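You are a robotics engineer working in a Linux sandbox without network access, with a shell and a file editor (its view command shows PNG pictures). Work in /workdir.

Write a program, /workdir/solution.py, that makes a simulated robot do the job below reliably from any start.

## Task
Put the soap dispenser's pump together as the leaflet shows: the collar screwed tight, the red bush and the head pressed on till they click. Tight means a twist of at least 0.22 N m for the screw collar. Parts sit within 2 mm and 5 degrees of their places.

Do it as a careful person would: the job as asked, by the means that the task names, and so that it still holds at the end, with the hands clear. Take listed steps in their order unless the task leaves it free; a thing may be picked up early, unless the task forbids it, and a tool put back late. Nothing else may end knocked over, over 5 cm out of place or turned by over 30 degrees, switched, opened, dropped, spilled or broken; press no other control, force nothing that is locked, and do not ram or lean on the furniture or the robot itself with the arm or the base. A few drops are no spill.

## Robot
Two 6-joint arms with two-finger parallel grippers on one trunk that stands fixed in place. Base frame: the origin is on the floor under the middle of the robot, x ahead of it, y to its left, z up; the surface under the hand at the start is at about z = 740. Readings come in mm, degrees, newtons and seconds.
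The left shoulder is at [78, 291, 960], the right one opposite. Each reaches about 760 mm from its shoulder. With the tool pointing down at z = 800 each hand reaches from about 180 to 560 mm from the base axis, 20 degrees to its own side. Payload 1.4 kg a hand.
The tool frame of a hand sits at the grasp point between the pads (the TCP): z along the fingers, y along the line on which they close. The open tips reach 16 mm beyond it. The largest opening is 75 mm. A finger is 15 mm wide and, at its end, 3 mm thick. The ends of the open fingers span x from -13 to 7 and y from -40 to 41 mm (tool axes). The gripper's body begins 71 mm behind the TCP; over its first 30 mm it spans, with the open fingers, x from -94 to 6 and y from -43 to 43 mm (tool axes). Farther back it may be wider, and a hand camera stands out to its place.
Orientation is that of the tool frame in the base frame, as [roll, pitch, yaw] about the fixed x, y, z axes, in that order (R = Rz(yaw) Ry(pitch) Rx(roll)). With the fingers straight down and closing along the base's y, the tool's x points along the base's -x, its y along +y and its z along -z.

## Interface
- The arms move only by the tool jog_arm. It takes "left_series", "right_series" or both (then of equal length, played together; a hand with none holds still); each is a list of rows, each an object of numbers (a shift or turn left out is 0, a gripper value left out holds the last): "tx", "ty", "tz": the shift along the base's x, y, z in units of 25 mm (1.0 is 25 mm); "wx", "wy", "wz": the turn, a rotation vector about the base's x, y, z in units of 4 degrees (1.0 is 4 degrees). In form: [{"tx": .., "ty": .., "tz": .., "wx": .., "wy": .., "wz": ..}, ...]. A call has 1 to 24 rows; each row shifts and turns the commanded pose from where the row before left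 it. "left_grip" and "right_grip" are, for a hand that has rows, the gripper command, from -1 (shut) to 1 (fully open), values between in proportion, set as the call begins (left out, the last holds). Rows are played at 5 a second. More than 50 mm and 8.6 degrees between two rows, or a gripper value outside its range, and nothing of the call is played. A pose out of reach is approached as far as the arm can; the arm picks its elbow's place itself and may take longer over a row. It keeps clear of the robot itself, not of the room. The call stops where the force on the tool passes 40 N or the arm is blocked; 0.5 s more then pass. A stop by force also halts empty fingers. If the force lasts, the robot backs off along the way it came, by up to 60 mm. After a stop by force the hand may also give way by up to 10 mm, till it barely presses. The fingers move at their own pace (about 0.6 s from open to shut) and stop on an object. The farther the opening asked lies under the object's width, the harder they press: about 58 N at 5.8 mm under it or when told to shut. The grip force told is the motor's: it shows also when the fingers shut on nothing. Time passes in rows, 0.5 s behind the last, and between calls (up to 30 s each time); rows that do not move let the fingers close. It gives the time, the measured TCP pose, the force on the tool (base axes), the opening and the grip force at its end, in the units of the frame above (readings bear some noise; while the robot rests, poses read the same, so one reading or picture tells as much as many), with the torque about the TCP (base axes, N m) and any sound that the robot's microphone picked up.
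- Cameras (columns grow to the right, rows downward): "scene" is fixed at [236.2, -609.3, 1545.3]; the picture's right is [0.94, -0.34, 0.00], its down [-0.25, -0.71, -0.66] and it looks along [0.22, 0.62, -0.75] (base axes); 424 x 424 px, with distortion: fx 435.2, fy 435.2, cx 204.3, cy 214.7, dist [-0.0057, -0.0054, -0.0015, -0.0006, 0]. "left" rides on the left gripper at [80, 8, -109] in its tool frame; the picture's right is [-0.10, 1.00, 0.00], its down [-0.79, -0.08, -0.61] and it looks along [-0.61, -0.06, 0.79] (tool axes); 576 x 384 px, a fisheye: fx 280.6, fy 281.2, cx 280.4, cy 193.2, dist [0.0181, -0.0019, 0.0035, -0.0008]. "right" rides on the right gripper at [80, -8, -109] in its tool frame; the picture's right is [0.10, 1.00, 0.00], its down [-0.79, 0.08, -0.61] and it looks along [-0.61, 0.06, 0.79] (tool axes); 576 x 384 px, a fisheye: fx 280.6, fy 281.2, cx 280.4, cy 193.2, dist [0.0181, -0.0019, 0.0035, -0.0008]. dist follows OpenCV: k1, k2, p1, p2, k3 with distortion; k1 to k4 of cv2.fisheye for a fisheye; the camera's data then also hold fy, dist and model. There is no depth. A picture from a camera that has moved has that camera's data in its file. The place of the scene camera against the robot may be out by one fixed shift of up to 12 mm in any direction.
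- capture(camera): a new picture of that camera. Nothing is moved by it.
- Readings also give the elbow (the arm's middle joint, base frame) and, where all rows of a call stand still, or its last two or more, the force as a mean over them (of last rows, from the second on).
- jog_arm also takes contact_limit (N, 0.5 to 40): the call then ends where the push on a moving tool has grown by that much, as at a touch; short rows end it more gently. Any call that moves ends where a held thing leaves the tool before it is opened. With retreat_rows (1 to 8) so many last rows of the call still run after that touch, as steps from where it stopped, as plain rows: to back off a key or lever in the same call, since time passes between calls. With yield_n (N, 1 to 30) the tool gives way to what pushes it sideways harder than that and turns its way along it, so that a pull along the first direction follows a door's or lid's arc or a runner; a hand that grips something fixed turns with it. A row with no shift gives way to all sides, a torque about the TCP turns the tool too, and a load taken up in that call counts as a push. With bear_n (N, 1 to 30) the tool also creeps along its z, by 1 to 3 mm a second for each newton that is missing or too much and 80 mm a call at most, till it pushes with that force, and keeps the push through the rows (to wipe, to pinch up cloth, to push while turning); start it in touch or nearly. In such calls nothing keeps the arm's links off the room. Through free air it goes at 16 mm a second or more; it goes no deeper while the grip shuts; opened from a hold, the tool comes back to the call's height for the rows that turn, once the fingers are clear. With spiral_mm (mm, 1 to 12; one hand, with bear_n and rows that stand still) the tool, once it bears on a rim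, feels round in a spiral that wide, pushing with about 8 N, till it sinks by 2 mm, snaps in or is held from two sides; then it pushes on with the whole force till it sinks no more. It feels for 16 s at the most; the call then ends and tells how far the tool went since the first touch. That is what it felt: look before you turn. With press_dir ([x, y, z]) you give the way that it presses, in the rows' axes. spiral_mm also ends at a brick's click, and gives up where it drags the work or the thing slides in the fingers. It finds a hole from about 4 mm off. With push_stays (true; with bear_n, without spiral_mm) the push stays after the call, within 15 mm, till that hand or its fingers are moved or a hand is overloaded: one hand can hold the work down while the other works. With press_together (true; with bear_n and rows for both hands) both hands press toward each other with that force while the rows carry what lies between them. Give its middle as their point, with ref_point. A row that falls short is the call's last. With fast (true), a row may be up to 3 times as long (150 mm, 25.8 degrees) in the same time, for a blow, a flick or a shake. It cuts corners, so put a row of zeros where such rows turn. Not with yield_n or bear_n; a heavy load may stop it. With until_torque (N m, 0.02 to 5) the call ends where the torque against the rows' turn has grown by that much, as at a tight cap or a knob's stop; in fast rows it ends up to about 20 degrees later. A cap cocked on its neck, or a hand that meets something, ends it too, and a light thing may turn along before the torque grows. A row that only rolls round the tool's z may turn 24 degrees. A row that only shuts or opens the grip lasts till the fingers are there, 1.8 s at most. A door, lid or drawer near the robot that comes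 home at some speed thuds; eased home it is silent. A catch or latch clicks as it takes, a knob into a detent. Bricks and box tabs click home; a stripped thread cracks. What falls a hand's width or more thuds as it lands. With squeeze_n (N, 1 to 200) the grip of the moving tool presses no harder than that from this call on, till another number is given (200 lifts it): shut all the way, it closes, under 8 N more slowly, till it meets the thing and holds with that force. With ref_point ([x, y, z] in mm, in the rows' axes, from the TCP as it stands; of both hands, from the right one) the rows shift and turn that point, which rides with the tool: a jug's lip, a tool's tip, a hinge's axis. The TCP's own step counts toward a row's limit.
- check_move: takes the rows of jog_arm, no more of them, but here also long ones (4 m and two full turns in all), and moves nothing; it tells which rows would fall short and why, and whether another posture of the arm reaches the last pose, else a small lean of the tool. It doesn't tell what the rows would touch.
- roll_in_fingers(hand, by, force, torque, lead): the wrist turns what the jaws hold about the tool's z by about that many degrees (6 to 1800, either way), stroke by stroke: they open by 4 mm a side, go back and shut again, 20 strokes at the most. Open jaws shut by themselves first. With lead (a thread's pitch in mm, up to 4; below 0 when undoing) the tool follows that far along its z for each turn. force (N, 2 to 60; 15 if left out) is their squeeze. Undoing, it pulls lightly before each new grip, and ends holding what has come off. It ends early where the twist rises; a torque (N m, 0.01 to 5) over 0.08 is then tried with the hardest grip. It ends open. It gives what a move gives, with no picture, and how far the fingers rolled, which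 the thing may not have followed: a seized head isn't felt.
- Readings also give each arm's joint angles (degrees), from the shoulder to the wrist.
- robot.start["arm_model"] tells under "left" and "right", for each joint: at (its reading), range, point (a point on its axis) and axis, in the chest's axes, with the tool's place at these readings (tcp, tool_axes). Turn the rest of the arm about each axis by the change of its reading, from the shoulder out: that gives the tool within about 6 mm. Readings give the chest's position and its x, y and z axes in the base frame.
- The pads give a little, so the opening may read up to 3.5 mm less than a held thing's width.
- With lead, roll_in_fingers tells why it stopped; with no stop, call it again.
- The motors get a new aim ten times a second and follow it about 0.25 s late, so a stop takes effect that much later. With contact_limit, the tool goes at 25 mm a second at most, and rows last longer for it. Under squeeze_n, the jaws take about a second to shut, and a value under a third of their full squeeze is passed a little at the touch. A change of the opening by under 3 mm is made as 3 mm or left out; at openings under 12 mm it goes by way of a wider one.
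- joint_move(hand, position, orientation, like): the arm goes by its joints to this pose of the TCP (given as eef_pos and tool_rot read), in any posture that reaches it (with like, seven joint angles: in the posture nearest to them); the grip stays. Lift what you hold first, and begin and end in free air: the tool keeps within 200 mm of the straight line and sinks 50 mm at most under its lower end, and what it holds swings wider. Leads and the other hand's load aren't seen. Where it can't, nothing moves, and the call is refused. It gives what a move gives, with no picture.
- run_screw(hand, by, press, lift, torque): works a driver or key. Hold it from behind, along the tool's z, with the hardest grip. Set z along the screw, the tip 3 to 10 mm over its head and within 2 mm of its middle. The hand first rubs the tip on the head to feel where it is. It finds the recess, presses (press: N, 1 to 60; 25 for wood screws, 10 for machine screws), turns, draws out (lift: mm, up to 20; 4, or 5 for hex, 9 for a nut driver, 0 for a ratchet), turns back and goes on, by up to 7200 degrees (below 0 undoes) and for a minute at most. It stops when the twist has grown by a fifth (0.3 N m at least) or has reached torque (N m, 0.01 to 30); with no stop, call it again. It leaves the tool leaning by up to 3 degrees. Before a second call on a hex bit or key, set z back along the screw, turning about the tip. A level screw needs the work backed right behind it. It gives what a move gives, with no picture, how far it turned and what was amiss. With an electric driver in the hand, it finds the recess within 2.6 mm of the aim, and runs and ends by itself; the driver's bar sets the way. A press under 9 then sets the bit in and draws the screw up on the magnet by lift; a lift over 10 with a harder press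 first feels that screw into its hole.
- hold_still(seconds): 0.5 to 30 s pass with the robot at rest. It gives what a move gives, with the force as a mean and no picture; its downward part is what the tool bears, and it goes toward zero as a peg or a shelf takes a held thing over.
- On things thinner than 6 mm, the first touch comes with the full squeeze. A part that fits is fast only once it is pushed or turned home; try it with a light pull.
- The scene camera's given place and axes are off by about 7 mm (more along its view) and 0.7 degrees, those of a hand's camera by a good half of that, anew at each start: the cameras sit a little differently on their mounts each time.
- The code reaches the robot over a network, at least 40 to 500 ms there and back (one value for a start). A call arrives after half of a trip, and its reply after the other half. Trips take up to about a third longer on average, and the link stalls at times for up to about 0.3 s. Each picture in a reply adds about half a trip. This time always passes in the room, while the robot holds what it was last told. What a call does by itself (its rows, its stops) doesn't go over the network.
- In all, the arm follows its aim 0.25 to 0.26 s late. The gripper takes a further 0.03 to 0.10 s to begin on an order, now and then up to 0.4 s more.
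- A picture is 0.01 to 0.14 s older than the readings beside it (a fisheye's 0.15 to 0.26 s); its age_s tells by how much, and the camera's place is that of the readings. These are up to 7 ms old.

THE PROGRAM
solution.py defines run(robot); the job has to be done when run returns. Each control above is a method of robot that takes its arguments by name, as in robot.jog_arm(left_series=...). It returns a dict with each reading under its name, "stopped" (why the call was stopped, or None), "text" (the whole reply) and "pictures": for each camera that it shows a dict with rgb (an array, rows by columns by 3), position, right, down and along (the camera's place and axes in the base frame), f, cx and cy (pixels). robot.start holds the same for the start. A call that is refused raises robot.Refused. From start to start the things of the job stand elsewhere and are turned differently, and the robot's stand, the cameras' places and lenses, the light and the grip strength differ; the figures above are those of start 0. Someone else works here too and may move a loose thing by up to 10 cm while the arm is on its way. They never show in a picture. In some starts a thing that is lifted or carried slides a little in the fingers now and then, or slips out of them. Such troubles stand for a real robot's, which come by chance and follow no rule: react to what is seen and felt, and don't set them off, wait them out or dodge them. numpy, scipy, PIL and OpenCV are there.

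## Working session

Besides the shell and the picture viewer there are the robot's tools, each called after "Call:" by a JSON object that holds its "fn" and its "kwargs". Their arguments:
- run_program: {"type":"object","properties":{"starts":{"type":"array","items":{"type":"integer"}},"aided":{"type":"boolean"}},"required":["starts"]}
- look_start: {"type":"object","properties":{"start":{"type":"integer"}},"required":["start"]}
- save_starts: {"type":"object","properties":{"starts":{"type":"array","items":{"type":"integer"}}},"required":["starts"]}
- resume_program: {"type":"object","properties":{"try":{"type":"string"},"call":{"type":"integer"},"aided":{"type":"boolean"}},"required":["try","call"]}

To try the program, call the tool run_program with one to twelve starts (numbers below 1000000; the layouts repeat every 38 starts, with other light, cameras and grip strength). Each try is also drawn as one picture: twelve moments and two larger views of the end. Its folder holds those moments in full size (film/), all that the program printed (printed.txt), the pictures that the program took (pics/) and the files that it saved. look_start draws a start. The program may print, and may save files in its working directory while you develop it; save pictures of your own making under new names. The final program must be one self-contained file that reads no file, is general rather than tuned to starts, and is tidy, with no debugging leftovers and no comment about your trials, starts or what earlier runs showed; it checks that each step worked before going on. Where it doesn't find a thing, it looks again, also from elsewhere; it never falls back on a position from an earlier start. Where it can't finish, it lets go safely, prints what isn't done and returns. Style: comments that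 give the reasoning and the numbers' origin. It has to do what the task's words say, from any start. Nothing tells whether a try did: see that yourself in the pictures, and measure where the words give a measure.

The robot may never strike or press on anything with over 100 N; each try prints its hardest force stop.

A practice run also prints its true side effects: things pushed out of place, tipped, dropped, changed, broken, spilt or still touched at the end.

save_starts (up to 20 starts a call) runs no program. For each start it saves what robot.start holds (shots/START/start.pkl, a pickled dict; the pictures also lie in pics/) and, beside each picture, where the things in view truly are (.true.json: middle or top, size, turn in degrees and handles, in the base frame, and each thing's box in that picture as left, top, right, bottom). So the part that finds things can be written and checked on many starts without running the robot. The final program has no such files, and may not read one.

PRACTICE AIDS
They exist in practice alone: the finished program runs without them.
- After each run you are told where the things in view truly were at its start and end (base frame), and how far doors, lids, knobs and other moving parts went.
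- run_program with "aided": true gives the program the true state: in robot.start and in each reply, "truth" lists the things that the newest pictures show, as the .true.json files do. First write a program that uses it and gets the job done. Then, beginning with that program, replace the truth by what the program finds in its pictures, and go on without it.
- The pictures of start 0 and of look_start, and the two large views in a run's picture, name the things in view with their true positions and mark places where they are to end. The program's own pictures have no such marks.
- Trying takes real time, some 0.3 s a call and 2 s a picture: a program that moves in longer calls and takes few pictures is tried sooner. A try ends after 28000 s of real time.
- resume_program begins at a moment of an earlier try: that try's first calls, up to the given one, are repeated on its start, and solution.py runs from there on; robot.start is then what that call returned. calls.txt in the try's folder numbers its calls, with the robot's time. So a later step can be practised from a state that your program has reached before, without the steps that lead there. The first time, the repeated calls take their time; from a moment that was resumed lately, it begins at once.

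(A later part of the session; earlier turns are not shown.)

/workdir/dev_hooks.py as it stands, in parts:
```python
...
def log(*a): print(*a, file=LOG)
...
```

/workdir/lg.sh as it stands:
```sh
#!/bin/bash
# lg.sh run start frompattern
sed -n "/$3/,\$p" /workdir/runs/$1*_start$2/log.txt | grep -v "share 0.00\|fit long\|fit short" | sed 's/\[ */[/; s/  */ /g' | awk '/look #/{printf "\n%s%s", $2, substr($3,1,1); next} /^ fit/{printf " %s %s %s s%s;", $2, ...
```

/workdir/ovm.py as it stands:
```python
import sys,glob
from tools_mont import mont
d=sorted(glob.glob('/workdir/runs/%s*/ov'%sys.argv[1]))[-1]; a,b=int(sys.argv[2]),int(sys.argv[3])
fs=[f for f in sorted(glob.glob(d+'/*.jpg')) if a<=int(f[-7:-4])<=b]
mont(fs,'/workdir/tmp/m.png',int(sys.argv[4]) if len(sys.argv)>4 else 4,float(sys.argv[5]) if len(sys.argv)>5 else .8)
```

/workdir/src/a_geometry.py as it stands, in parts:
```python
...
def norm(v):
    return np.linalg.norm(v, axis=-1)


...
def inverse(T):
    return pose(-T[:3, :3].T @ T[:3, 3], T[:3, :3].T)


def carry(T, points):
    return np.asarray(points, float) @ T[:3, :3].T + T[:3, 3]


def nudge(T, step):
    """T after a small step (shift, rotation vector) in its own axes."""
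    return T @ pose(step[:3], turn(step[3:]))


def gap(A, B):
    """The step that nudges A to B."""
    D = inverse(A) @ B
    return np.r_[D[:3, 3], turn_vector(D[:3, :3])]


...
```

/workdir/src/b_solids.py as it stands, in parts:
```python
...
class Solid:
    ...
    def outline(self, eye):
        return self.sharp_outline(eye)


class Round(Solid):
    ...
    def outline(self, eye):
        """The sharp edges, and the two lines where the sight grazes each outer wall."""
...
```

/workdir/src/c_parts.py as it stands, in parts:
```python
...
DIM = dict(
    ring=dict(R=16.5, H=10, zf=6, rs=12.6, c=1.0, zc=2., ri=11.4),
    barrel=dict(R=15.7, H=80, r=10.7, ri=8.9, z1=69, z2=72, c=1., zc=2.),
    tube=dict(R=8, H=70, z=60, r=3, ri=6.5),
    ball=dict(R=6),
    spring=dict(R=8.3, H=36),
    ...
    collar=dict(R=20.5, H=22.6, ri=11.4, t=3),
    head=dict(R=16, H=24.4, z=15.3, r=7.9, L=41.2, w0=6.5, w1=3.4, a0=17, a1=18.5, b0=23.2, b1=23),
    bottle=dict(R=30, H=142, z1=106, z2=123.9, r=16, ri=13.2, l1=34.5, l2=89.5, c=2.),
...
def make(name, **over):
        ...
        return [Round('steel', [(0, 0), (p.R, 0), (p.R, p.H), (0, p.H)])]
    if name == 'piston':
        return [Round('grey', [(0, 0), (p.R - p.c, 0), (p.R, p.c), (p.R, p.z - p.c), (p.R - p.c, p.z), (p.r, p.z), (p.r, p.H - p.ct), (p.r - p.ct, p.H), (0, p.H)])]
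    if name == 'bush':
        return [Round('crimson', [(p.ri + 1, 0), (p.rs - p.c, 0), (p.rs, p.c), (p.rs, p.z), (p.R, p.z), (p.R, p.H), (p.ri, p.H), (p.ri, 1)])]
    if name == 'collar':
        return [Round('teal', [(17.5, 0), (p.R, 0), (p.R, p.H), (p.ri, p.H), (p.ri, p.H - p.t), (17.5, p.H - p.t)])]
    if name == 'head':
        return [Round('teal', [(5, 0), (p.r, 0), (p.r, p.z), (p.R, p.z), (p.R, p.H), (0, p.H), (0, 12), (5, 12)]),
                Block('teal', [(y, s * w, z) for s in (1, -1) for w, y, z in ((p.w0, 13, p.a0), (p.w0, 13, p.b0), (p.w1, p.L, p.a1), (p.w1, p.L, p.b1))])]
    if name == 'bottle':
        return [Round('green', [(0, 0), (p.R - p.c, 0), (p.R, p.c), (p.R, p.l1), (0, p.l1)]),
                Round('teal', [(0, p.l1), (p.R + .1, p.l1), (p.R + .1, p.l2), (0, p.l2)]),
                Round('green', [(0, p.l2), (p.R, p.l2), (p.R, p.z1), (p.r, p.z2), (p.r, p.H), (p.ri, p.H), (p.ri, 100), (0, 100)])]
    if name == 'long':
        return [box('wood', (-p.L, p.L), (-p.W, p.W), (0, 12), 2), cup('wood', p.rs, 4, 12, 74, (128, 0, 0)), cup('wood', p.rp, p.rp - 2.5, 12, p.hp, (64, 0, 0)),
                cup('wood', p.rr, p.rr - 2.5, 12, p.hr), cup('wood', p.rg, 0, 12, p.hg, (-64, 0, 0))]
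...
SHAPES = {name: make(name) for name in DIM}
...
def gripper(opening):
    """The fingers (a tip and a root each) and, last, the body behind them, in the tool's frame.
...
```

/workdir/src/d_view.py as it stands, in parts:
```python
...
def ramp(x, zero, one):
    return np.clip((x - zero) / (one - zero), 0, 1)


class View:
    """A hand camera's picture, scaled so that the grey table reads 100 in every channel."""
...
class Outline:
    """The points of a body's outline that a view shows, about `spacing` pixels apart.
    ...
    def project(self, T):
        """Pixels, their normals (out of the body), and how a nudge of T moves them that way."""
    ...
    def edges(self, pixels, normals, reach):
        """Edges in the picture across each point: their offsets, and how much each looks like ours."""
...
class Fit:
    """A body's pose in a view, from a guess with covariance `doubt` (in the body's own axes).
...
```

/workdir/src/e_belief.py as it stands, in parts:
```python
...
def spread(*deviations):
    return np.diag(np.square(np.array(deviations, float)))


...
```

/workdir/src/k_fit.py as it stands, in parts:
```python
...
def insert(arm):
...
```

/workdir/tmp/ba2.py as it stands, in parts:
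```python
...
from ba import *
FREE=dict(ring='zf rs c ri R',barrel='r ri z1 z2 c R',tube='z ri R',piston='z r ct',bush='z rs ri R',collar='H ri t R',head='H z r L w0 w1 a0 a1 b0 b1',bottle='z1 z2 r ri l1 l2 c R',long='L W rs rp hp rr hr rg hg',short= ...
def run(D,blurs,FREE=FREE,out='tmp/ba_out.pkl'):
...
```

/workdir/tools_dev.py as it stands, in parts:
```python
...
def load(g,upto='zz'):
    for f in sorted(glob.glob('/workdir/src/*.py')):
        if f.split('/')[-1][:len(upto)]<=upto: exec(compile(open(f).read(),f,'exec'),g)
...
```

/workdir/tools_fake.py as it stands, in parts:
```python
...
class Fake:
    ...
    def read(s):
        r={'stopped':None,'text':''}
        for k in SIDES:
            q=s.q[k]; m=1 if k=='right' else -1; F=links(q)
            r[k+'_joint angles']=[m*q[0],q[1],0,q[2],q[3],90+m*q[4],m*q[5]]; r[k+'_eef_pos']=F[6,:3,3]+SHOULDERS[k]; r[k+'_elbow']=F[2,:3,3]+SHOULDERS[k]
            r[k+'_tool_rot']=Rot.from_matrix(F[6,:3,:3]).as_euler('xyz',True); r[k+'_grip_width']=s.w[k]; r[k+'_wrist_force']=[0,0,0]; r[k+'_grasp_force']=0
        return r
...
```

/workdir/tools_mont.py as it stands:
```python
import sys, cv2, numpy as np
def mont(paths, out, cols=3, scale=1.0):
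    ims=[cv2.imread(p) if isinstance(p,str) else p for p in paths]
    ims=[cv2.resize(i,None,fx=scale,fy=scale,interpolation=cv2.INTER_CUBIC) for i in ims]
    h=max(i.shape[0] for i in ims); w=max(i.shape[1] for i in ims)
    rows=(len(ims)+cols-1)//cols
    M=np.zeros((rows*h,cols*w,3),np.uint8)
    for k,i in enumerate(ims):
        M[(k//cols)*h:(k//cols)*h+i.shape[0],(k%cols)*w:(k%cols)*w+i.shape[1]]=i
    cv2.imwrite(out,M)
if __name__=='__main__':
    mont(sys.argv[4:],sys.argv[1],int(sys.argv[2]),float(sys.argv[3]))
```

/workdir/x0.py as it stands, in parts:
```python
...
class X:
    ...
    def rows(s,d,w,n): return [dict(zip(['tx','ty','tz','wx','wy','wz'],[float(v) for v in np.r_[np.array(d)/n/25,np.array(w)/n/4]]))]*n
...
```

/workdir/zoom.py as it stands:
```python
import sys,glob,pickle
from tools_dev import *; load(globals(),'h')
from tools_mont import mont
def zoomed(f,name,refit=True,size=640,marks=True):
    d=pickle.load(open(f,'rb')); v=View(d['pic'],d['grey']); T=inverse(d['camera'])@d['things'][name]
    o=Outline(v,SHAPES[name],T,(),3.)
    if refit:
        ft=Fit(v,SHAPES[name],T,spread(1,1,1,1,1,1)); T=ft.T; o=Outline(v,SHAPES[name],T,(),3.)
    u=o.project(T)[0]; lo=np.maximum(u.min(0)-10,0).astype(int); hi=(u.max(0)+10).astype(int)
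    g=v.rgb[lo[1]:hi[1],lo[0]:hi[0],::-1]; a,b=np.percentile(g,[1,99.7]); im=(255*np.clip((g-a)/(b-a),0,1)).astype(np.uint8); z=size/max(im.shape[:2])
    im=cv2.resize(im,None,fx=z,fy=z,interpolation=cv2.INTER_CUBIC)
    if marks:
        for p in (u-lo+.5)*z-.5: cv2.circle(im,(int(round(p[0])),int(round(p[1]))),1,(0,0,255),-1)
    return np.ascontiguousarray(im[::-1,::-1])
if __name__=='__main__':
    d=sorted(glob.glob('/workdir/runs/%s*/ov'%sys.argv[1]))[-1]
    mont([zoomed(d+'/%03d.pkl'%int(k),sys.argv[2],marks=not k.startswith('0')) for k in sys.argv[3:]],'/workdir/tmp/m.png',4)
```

View /workdir/tmp/m.png

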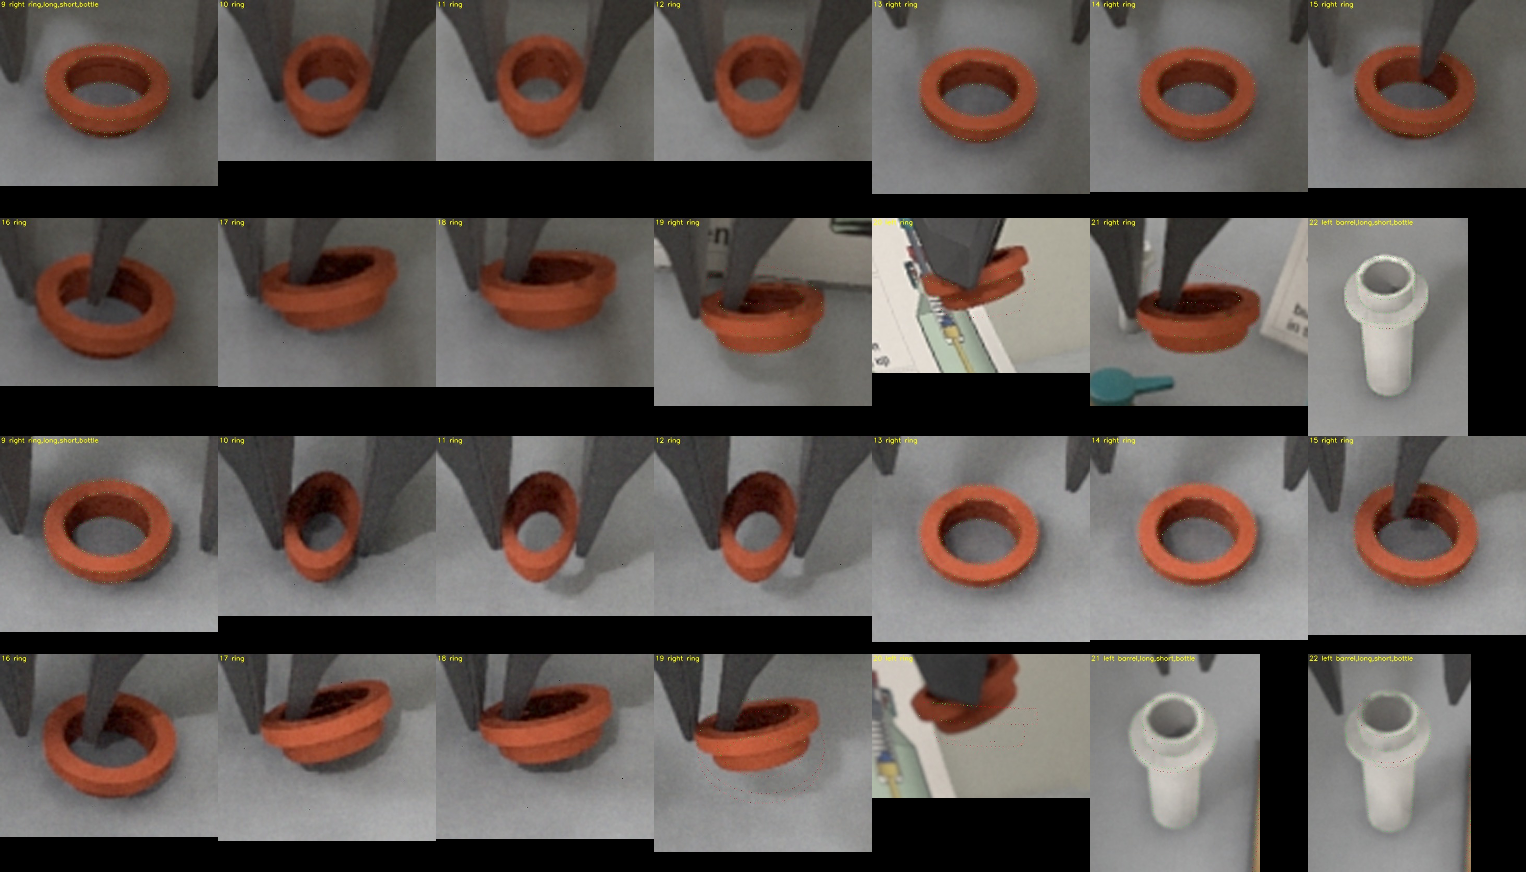

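```bash
cd /workdir; grep -A14 "^pick barrel" runs/016_start4/log.txt | grep -v "share 0.00"; head -c 600 runs/016_start4/calls.txt; python3 ovm.py 016_start4 22 50 8 .45;  grep -B6 "TROUBLE" runs/016_start16/log.txt | grep "look\|TROU"
```

```text
pick barrel left 36 pitch 20
   look #22 left call 57
      fit barrel 270 share 0.79 surprise 5.0 [ 0.77 -1.49  1.5  -1.06  0.79  0.12]
      fit short 24 share 0.86 surprise 1.1 [-0.89  0.76 -0.    0.06  0.08  0.06]
      fit bottle 278 share 0.69 surprise 3.3 [ 0.9   0.63  2.26  0.06 -0.09 -0.12]
   look #23 left call 59
      fit barrel 297 share 0.79 surprise 2.8 [ 0.71  0.69  0.24 -0.38  0.29  0.08]
      fit short 22 share 0.85 surprise 2.7 [-0.12  0.46 -0.23 -0.04  0.17  0.41]
      fit bottle 247 share 0.69 surprise 1.9 [-0.06 -0.37  0.33 -0.03 -0.21  0.07]
   look #24 left call 61
      fit barrel 309 share 0.75 surprise 1.2 [ 0.08 -0.02  0.35 -0.1   0.11  0.02]
      fit short 30 share 0.79 surprise 2.0 [-0.12  0.47 -0.13 -0.03  0.16 -0.  ]
1 2.8 s jog_arm
2 4.8 s jog_arm
3 6.2 s jog_arm
4 6.6 s capture
5 9.7 s jog_arm
6 10.0 s capture
7 13.7 s jog_arm
8 13.9 s capture
9 17.2 s jog_arm
10 18.6 s jog_arm
11 18.9 s capture
12 22.2 s jog_arm
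13 22.5 s capture
14 26.3 s jog_arm
15 26.6 s capture
16 29.7 s jog_arm
17 33.5 s jog_arm
18 33.9 s capture
19 35.8 s jog_arm
20 36.1 s capture
21 37.9 s jog_arm
22 38.2 s capture
23 39.7 s jog_arm
24 43.3 s jog_arm
25 43.6 s capture
26 45.3 s jog_arm
27 45.6 s capture
28 66.5 s hold_still
29 66.8 s capture
30 68.8 s jog_arm
31 70.0 s jog_arm
32 71.7 s jog_arm
33 72.0 s capture
34 72.5 s capture   look #18 right call 42
   look #19 right call 44
   look #20 left call 48
TROUBLE the left arm stopped: fell short
   look #31 right call 86
   look #32 left call 90
TROUBLE the left arm stopped: fell short
   look #36 right call 104
   look #37 left call 109
TROUBLE the left arm stopped: fell short
   look #48 right call 152
   look #49 left call 157
TROUBLE the left arm stopped: fell short
```

View /workdir/tmp/m.png

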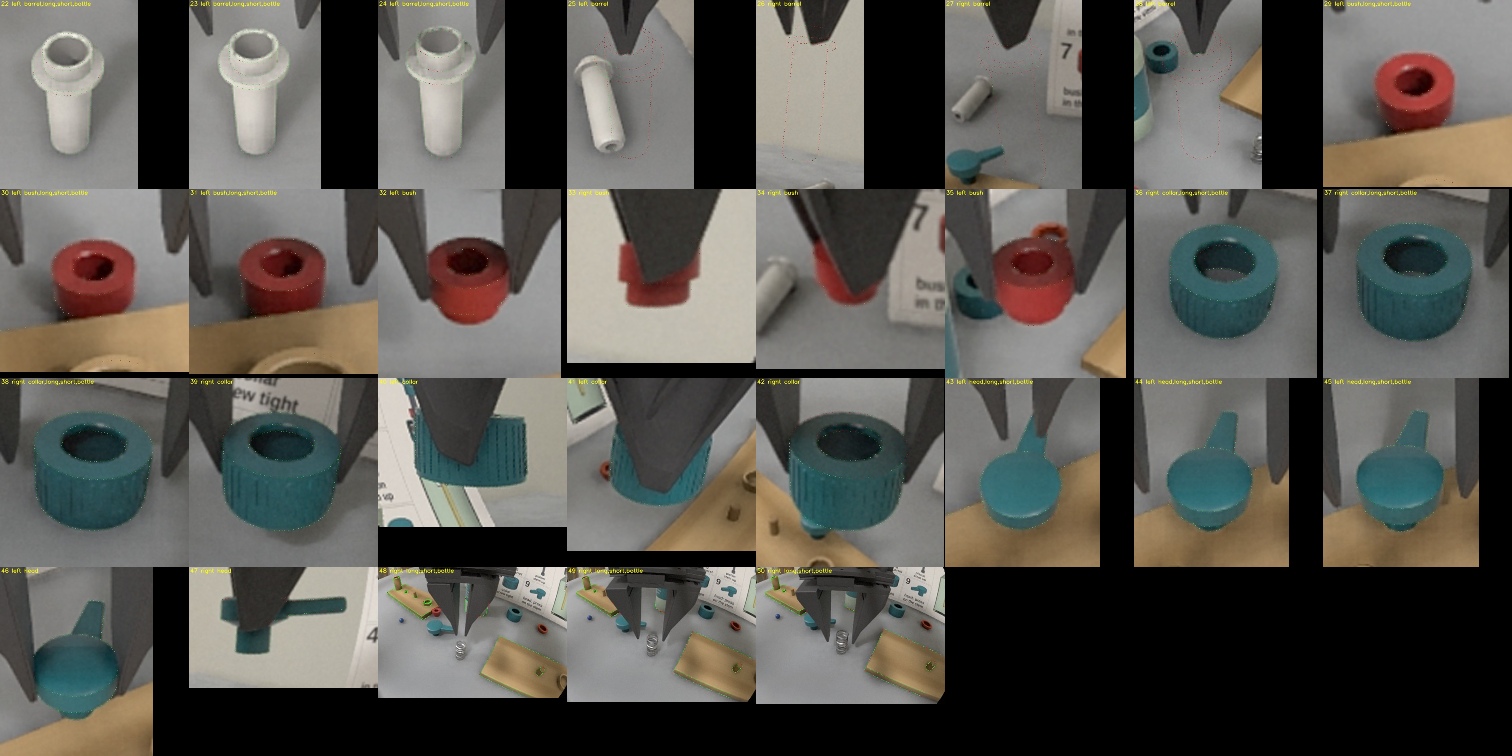

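```bash
cd /workdir; export OMP_NUM_THREADS=1; ./lg.sh 016 16 "^pick ring" | grep "^#" | awk '{printf "%s %s %s | ", $1,$2,$4}'; python3 - <<'E'
import sys; sys.path.insert(0,'/workdir')
from zoom import *
L=[('16',25,'barrel'),('4',33,'bush'),('4',47,'head'),('16',61,'piston'),('16',68,'tube'),('16',49,'spring'),('4',40,'collar'),('4',20,'ring')]
mont([zoomed('/workdir/runs/016_start%s/ov/%03d.pkl'%(s,k),n,size=480,refit=n!='spring') for s,k,n in L],'/workdir/tmp/m.png',4)
E
```

```text
#7r ring 0.81 | #8r ring 0.80 | #9r ring 0.78 | #10r   | #11r   | #12r   | #13r ring 0.81 | #14r ring 0.82 | #15r ring 0.78 | #16r   | #17r   | #18r   | #19r ring 0.26 | #20l ring 0.25 | #21l barrel 0.73 | #22l barrel 0.70 | #23l barrel 0.70 | #24l barrel 0.66 | #25r barrel 0.77 | #26r barrel 0.75 | #27l barrel 0.63 | #28r bush 0.79 | #29r bush 0.79 | #30r bush 0.77 | #31r bush 0.72 | #32l bush 0.61 | #33r collar 0.72 | #34r collar 0.73 | #35r collar 0.74 | #36r collar 0.74 | #37l collar 0.70 | #38l head 0.71 | #39l head 0.57 | #40l head 0.65 | #41l head 0.68 | #42r head 0.61 | #43r head 0.75 | #44l head 0.63 | #45r   | #46r   | #47r   | #48r   | #49l   | #50l ball 0.84 | #51l ball 0.84 | #52l ball 0.82 | #53l ball 0.81 | #54r ball 0.53 | #55r   | #56l ball 0.79 | #57r piston 0.65 | #58r piston 0.66 | #59r piston 0.69 | #60r piston 0.58 | #61l piston 0.72 | #62l piston 0.61 | #63r piston 0.50 | #64r tube 0.77 | #65r tube 0.75 | #66r tube 0.73 | #67r tube 0.76 | #68l tube 0.78 | #69l tube 0.67 | #70r tube 0.70 | 
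```

View /workdir/tmp/m.png

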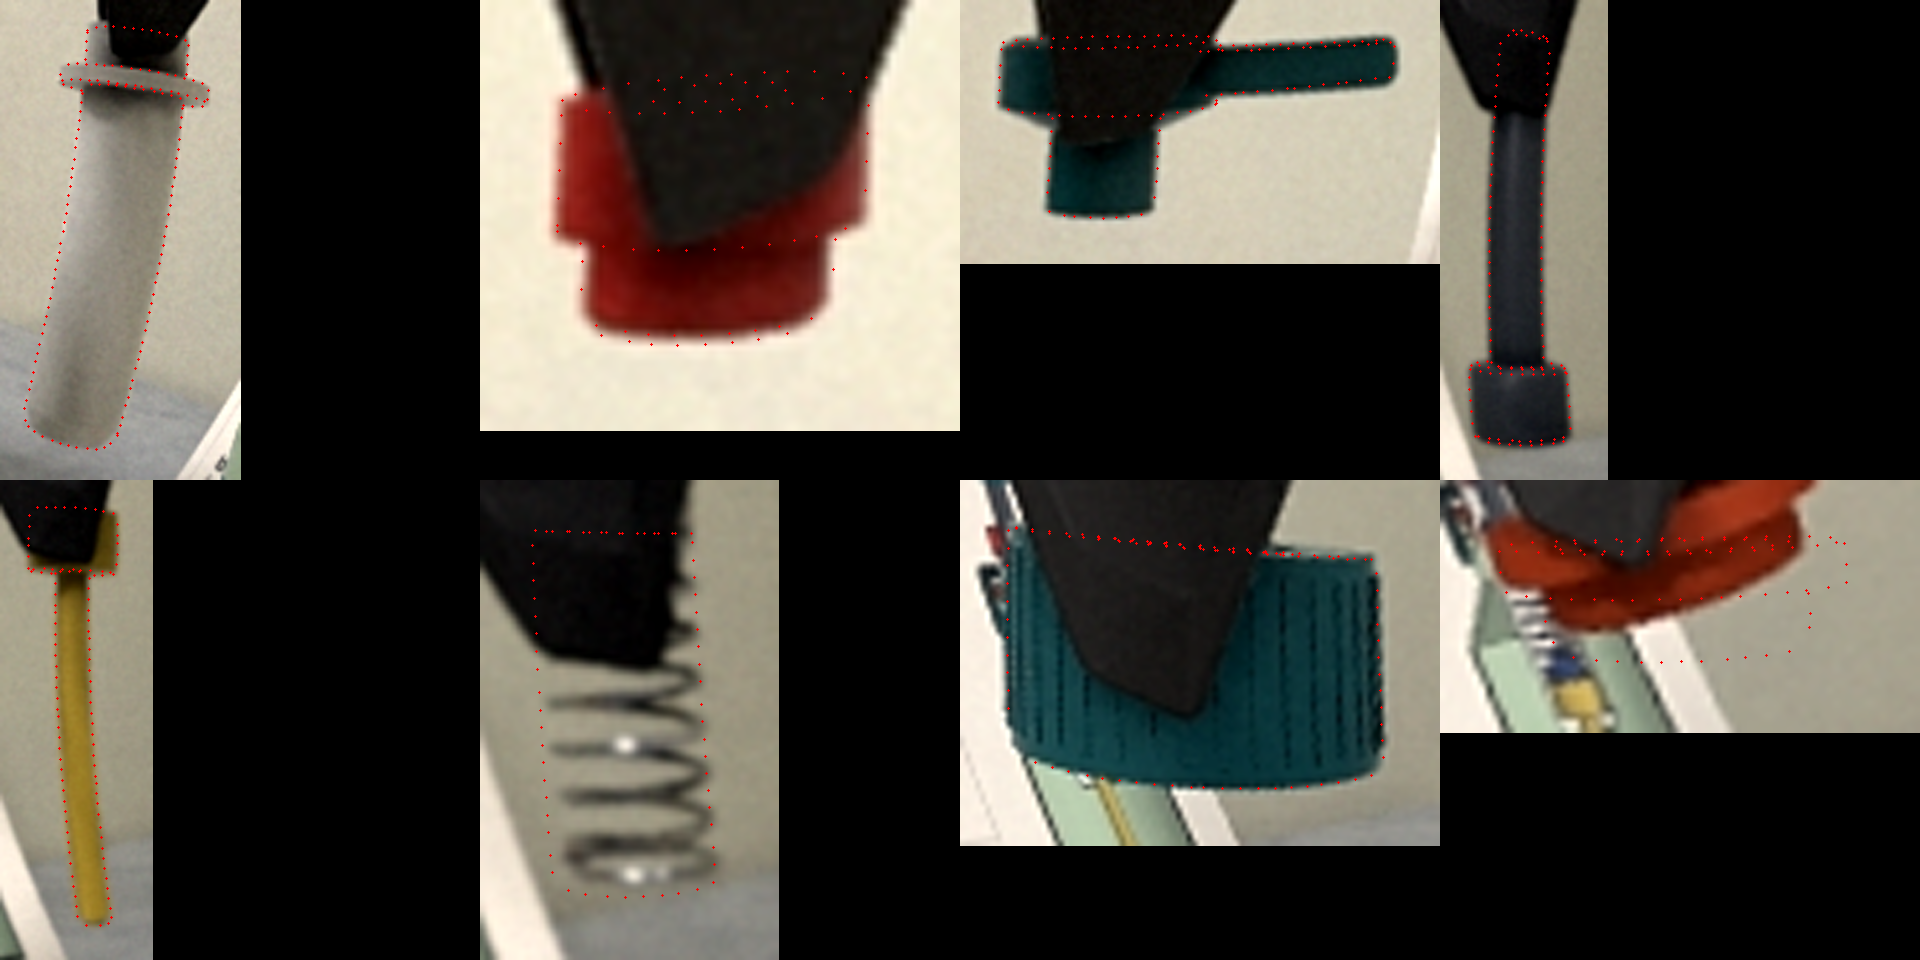

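```bash
cd /workdir; export OMP_NUM_THREADS=1; python3 - <<'E'
s=open('src/c_parts.py').read()
s=s.replace("head=dict(R=16, H=24.4, z=15.3,","head=dict(R=16, H=24.4, z=15.5, zc=11.7,").replace("[(5, 0), (p.r, 0), (p.r, p.z), (p.R, p.z),","[(5, 0), (p.r, 0), (p.r, p.zc), (p.R, p.z),")
open('src/c_parts.py','w').write(s)
E
cat > tmp/ba3.py <<'E'
import sys,glob,pickle; sys.path.insert(0,'/workdir')
from tools_dev import *; load(globals(),'h')
from scipy.spatial import cKDTree
FREE=dict(ring='H zf rs c zc ri R',barrel='H r ri z1 z2 c zc R',tube='H z ri R r',piston='H z r R ct c',bush='H z rs ri R c',collar='H ri t R',head='H z zc R r L w0 w1 a0 a1 b0 b1',bottle='z1 z2 r ri l1 l2 R',ball='R')
def gather(k,runs):
    O=[]
    for f in sorted(sum([glob.glob('/workdir/runs/%s*/ov/*.pkl'%r) for r in runs],[])):
        d=pickle.load(open(f,'rb'))
        if k not in d['names']: continue
        B=inverse(d['camera']); T=B@d['things'][k]
        if norm(carry(T,SHAPES[k][-1 if k=='bottle' else 0].middle))>250: continue
        v=View(d['pic'],d['grey']); oth=[(SHAPES[n],B@P) for n,P in d['things'].items() if n!=k]+[(gripper(w),B@P) for P,w in d['tools'].values()]
        ft=Fit(v,SHAPES[k],T,spread(1.5,1.5,1.5,1.5,1.5,1.5),oth)
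        if ft.share>.6 and ft.count>20: O.append(dict(f=f,v=v,T0=T,T=ft.T,oth=oth))
    return O
def run(k,O,blurs=(1.2,1,.8,.7,.7,.7)):
    free=FREE[k].split(); nf=len(free); D0=dict(DIM[k])
    for blur in blurs:
        SH=make(k); PS=[make(k,**{f:DIM[k][f]+1e-3}) for f in free]; H=np.eye(nf)*1.; g=-np.array([DIM[k][f]-D0[f] for f in free]); st=[]
        for o in O:
            T=o['T']; ol=Outline(o['v'],SH,T,o['oth'],1.5); u,nn,J=ol.project(T); off,wo=ol.edges(u,nn,4); wo=wo*np.exp(-.5*(off/blur)**2); tot=wo.sum(1); r=(wo*off).sum(1)/(tot+1e-9); W=tot/(tot+.15)/.7**2
            st.append((W.mean()*.49,np.sqrt((W*r*r).sum()/W.sum()))); eye=inverse(T)[:3,3]; A=[]
            for P in PS:
                tr=cKDTree(np.vstack([s.outline(eye)[:,:3] for s in P])); dd=(tr.data[tr.query(ol.rows[:,:3])[1]]-ol.rows[:,:3])*1e3; dd[norm(dd)>5]=0; A.append((J[:,:3]*dd).sum(1))
            A=np.array(A).T; J=np.c_[J,ol.on_rim]; pr=np.diag([1/1.**2]*3+[1/1.**2]*3+[1/.15**2])
            Hp=np.linalg.inv(J.T*W@J+pr); gp=J.T@(W*r)-pr@np.r_[gap(o['T0'],T),0]; C=A.T*W@J
            H+=A.T*W@A-C@Hp@C.T; g+=A.T@(W*r)-C@Hp@gp; o['s']=Hp,gp,C
        dx=np.linalg.solve(H,g)
        for f,x in zip(free,dx): DIM[k][f]+=x
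        for o in O: Hp,gp,C=o['s']; o['T']=nudge(o['T'],(Hp@(gp-C.T@dx))[:6])
    print(k,len(O),np.mean(st,0),{f:round(float(DIM[k][f]),2) for f in free},np.sqrt(np.diag(np.linalg.inv(H))),flush=True)
if __name__=='__main__':
    for k in sys.argv[2:]: run(k,gather(k,sys.argv[1].split(',')))
E
(python3 tmp/ba3.py 013,014,015,016 ring barrel tube piston ball &  python3 tmp/ba3.py 013,014,015,016 bush collar head bottle; wait); sed -n 6,20p src/c_parts.py
```

```text
bush 21 [0.75 0.36] {'H': 14.98, 'z': 5.75, 'rs': 8.2, 'ri': 5.22, 'R': 10.64, 'c': 0.64} [0.11 0.11 0.06 0.02 0.03 0.14]
ring 26 [0.81 0.33] {'H': 9.8, 'zf': 5.8, 'rs': 13.11, 'c': 0.49, 'zc': 2.0, 'ri': 11.3, 'R': 16.43} [0.04 0.04 0.71 0.71 1.   0.02 0.03]
collar 21 [0.75 0.4 ] {'H': 22.49, 'ri': 11.71, 't': 2.09, 'R': 20.68} [0.04 0.02 0.04 0.03]
barrel 22 [0.77 0.38] {'H': 80.33, 'r': 10.84, 'ri': 8.75, 'z1': 68.75, 'z2': 71.84, 'c': 2.12, 'zc': 3.92, 'R': 16.08} [0.17 0.02 0.02 0.18 0.18 0.16 0.24 0.03]
tube 17 [0.74 0.33] {'H': 69.67, 'z': 59.83, 'ri': 6.45, 'R': 8.14, 'r': 2.99} [0.19 0.19 0.03 0.03 0.03]
piston 12 [0.69 0.37] {'H': 66.66, 'z': 12.11, 'r': 4.7, 'R': 7.97, 'ct': 1.06, 'c': 0.3} [0.22 0.1  0.02 0.03 0.03 0.04]
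head 20 [0.73 0.32] {'H': 24.47, 'z': 15.26, 'zc': 11.7, 'R': 15.89, 'r': 7.99, 'L': 41.16, 'w0': 6.6, 'w1': 3.56, 'a0': 17.87, 'a1': 17.32, 'b0': 22.85, 'b1': 22.53} [0.13 0.13 1.   0.03 0.08 0.08 0.04 0.03 0.17 0.17 0.14 0.15]
bottle 45 [0.67 0.25] {'z1': 105.68, 'z2': 124.18, 'r': 16.55, 'ri': 13.26, 'l1': 34.2, 'l2': 89.15, 'R': 30.02} [0.05 0.07 0.02 0.03 0.04 0.04 0.02]
DIM = dict(
    ring=dict(R=16.5, H=10, zf=6, rs=12.6, c=1.0, zc=2., ri=11.4),
    barrel=dict(R=15.7, H=80, r=10.7, ri=8.9, z1=69, z2=72, c=1., zc=2.),
    tube=dict(R=8, H=70, z=60, r=3, ri=6.5),
    ball=dict(R=6),
    spring=dict(R=8.3, H=36),
    piston=dict(R=8.4, H=67, z=12, r=4.5, c=.8, ct=1.0),
    bush=dict(R=10.5, H=15, z=6.5, rs=8.6, ri=5.1, c=.8),
    collar=dict(R=20.5, H=22.6, ri=11.4, t=3),
    head=dict(R=16, H=24.4, z=15.5, zc=11.7, r=7.9, L=41.2, w0=6.5, w1=3.4, a0=17, a1=18.5, b0=23.2, b1=23),
    bottle=dict(R=30, H=142, z1=106, z2=123.9, r=16, ri=13.2, l1=34.5, l2=89.5, c=2.),
    long=dict(L=160, W=44.2, rs=7, rp=11.8, hp=20, rr=16.3, hr=19.6, rg=5.3, hg=25.6),
    short=dict(L=128, W=44.2, rb=13.7, ra=5, ha=18, rg=4.4, hg=31.4, rh=11.3, hh=20),
)
def make(name, **over):Traceback (most recent call last):
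  File "/workdir/tmp/ba3.py", line 33, in <module>
    for k in sys.argv[2:]: run(k,gather(k,sys.argv[1].split(',')))
                           ~~~^^^^^^^^^^^^^^^^^^^^^^^^^^^^^^^^^^^^
  File "/workdir/tmp/ba3.py", line 27, in run
    H+=A.T*W@A-C@Hp@C.T; g+=A.T@(W*r)-C@Hp@gp; o['s']=Hp,gp,C
                         ^^^^^^^^^^^^^^^^^^^^
numpy._core._exceptions._UFuncOutputCastingError: Cannot cast ufunc 'add' output from dtype('float64') to dtype('int64') with casting rule 'same_kind'
```

```bash
cd /workdir; export OMP_NUM_THREADS=1; python3 - <<'E'
s=open('src/c_parts.py').read()
import re
a=s.index("    ring=dict"); b=s.index("    long=dict")
s=s[:a]+"""    ring=dict(R=16.4, H=9.9, zf=5.9, rs=12.9, c=0.8, zc=2., ri=11.3),
    barrel=dict(R=16, H=80.2, r=10.8, ri=8.75, z1=68.7, z2=71.8, c=2.1, zc=4.),
    tube=dict(R=8.1, H=70, z=60, r=3, ri=6.5),
    ball=dict(R=6),
    spring=dict(R=8.3, H=36),
    piston=dict(R=8.0, H=66.8, z=12.1, r=4.7, c=.3, ct=1.0),
    bush=dict(R=10.6, H=15, z=5.8, rs=8.2, ri=5.2, c=.6),
    collar=dict(R=20.6, H=22.5, ri=11.7, t=2.1),
    head=dict(R=15.9, H=24.5, z=15.3, zc=11.7, r=8, L=41.2, w0=6.6, w1=3.55, a0=17.8, a1=17.4, b0=22.8, b1=22.6),
    bottle=dict(R=30, H=142, z1=105.7, z2=124.2, r=16.5, ri=13.25, l1=34.2, l2=89.2, c=2.),
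"""+s[b:]
open('src/c_parts.py','w').write(s)
E
python3 - <<'E'
import sys; sys.path.insert(0,'/workdir')
from zoom import *
L=[('016_start16',k) for k in (45,46,48,49)]+[('016_start4',k) for k in (48,50,51)]+[('015_start4',k) for k in (37,39,41)]+[('015_start8',k) for k in (39,43)]
mont([zoomed('/workdir/runs/%s/ov/%03d.pkl'%(s,k),'spring',size=380,refit=False,marks=False) for s,k in L],'/workdir/tmp/m.png',6)
E
```

```text
(no output)
```

View /workdir/tmp/m.png

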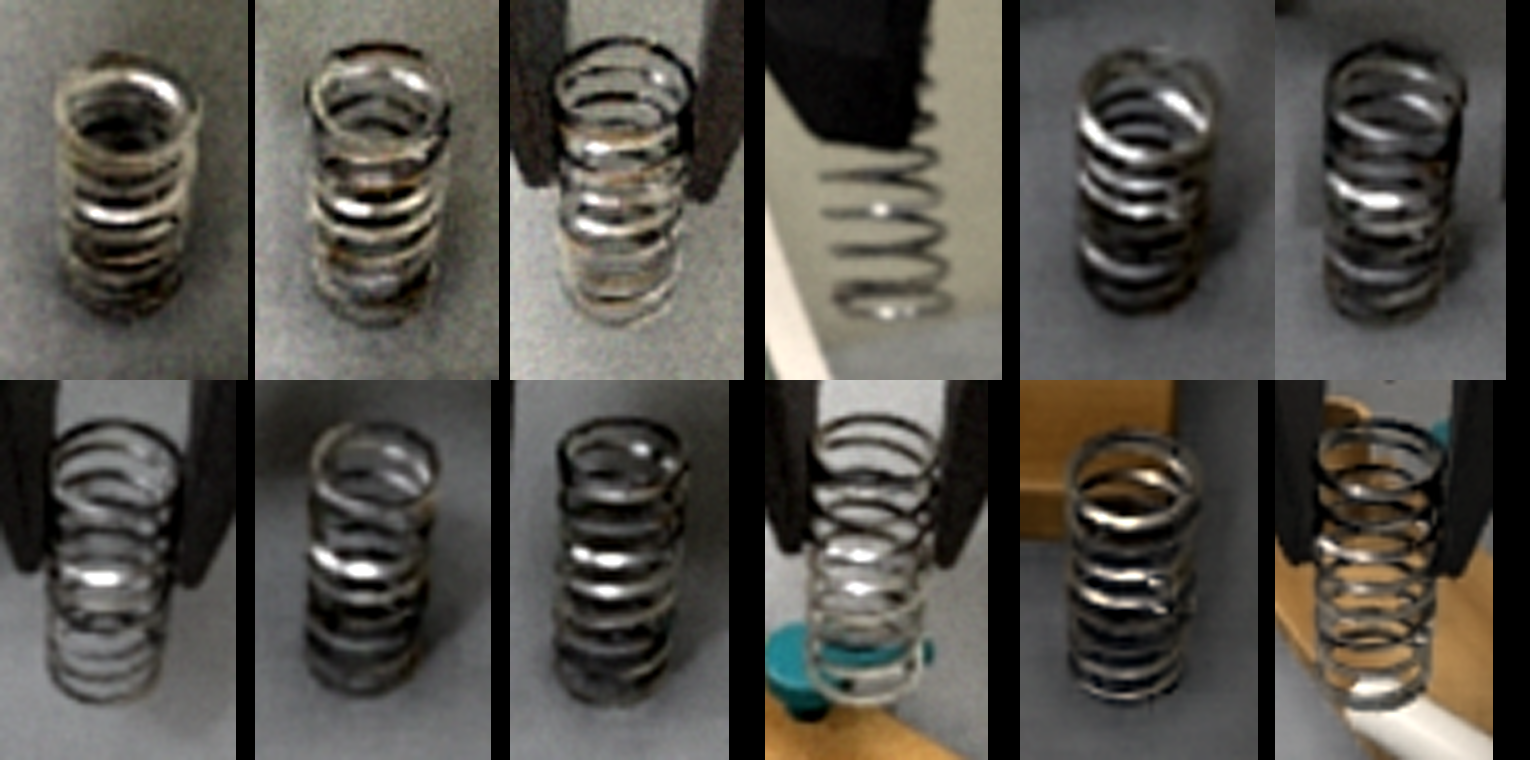

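```bash
cd /workdir; export OMP_NUM_THREADS=1; cat > tmp/sp.py <<'E'
import sys; sys.path.insert(0,'/workdir')
from zoom import *
L=[('016_start16',k) for k in (45,46,48,49)]+[('016_start4',k) for k in (48,50,51)]+[('015_start4',k) for k in (37,39,41)]+[('015_start8',k) for k in (39,43)]+[('016_start4',k) for k in (1,4,5)]+[('016_start16',k) for k in (4,6)]+[('015_start8',6)]
def disc(n): return cv2.getStructuringElement(cv2.MORPH_ELLIPSE,(n,n))
def wires(v):
    l=np.log(v.soft.mean(2)+25)
    thin=cv2.morphologyEx(l,cv2.MORPH_CLOSE,disc(5))-cv2.morphologyEx(l,cv2.MORPH_OPEN,disc(5))
    return thin,cv2.GaussianBlur(cv2.morphologyEx(ramp(thin,.02,.07).astype(np.float32),cv2.MORPH_CLOSE,disc(7)),(0,0),.8)
out=[]
for s,k in L:
    d=pickle.load(open('/workdir/runs/%s/ov/%03d.pkl'%(s,k),'rb')); v=View(d['pic'],d['grey']); T=inverse(d['camera'])@d['things']['spring']
    u=Outline(v,SHAPES['spring'],T,(),3.).project(T)[0]
    if len(u)==0: continue
    lo=np.maximum(u.min(0)-14,0).astype(int); hi=(u.max(0)+14).astype(int); th,w=wires(v); row=[]
    for m in (v.light/160,th*6,w):
        im=(255*np.clip(m[lo[1]:hi[1],lo[0]:hi[0]],0,1)).astype(np.uint8); z=250/max(im.shape); im=cv2.cvtColor(cv2.resize(im,None,fx=z,fy=z,interpolation=cv2.INTER_CUBIC),cv2.COLOR_GRAY2BGR)
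        if m is w:
            for p in (u-lo+.5)*z-.5: cv2.circle(im,(int(round(p[0])),int(round(p[1]))),1,(0,0,255),-1)
        row.append(im[::-1,::-1])
    out.append(np.vstack(row))
mont(out,'/workdir/tmp/m.png',9,.85)
E
python3 tmp/sp.py
```

```text
(no output)
```

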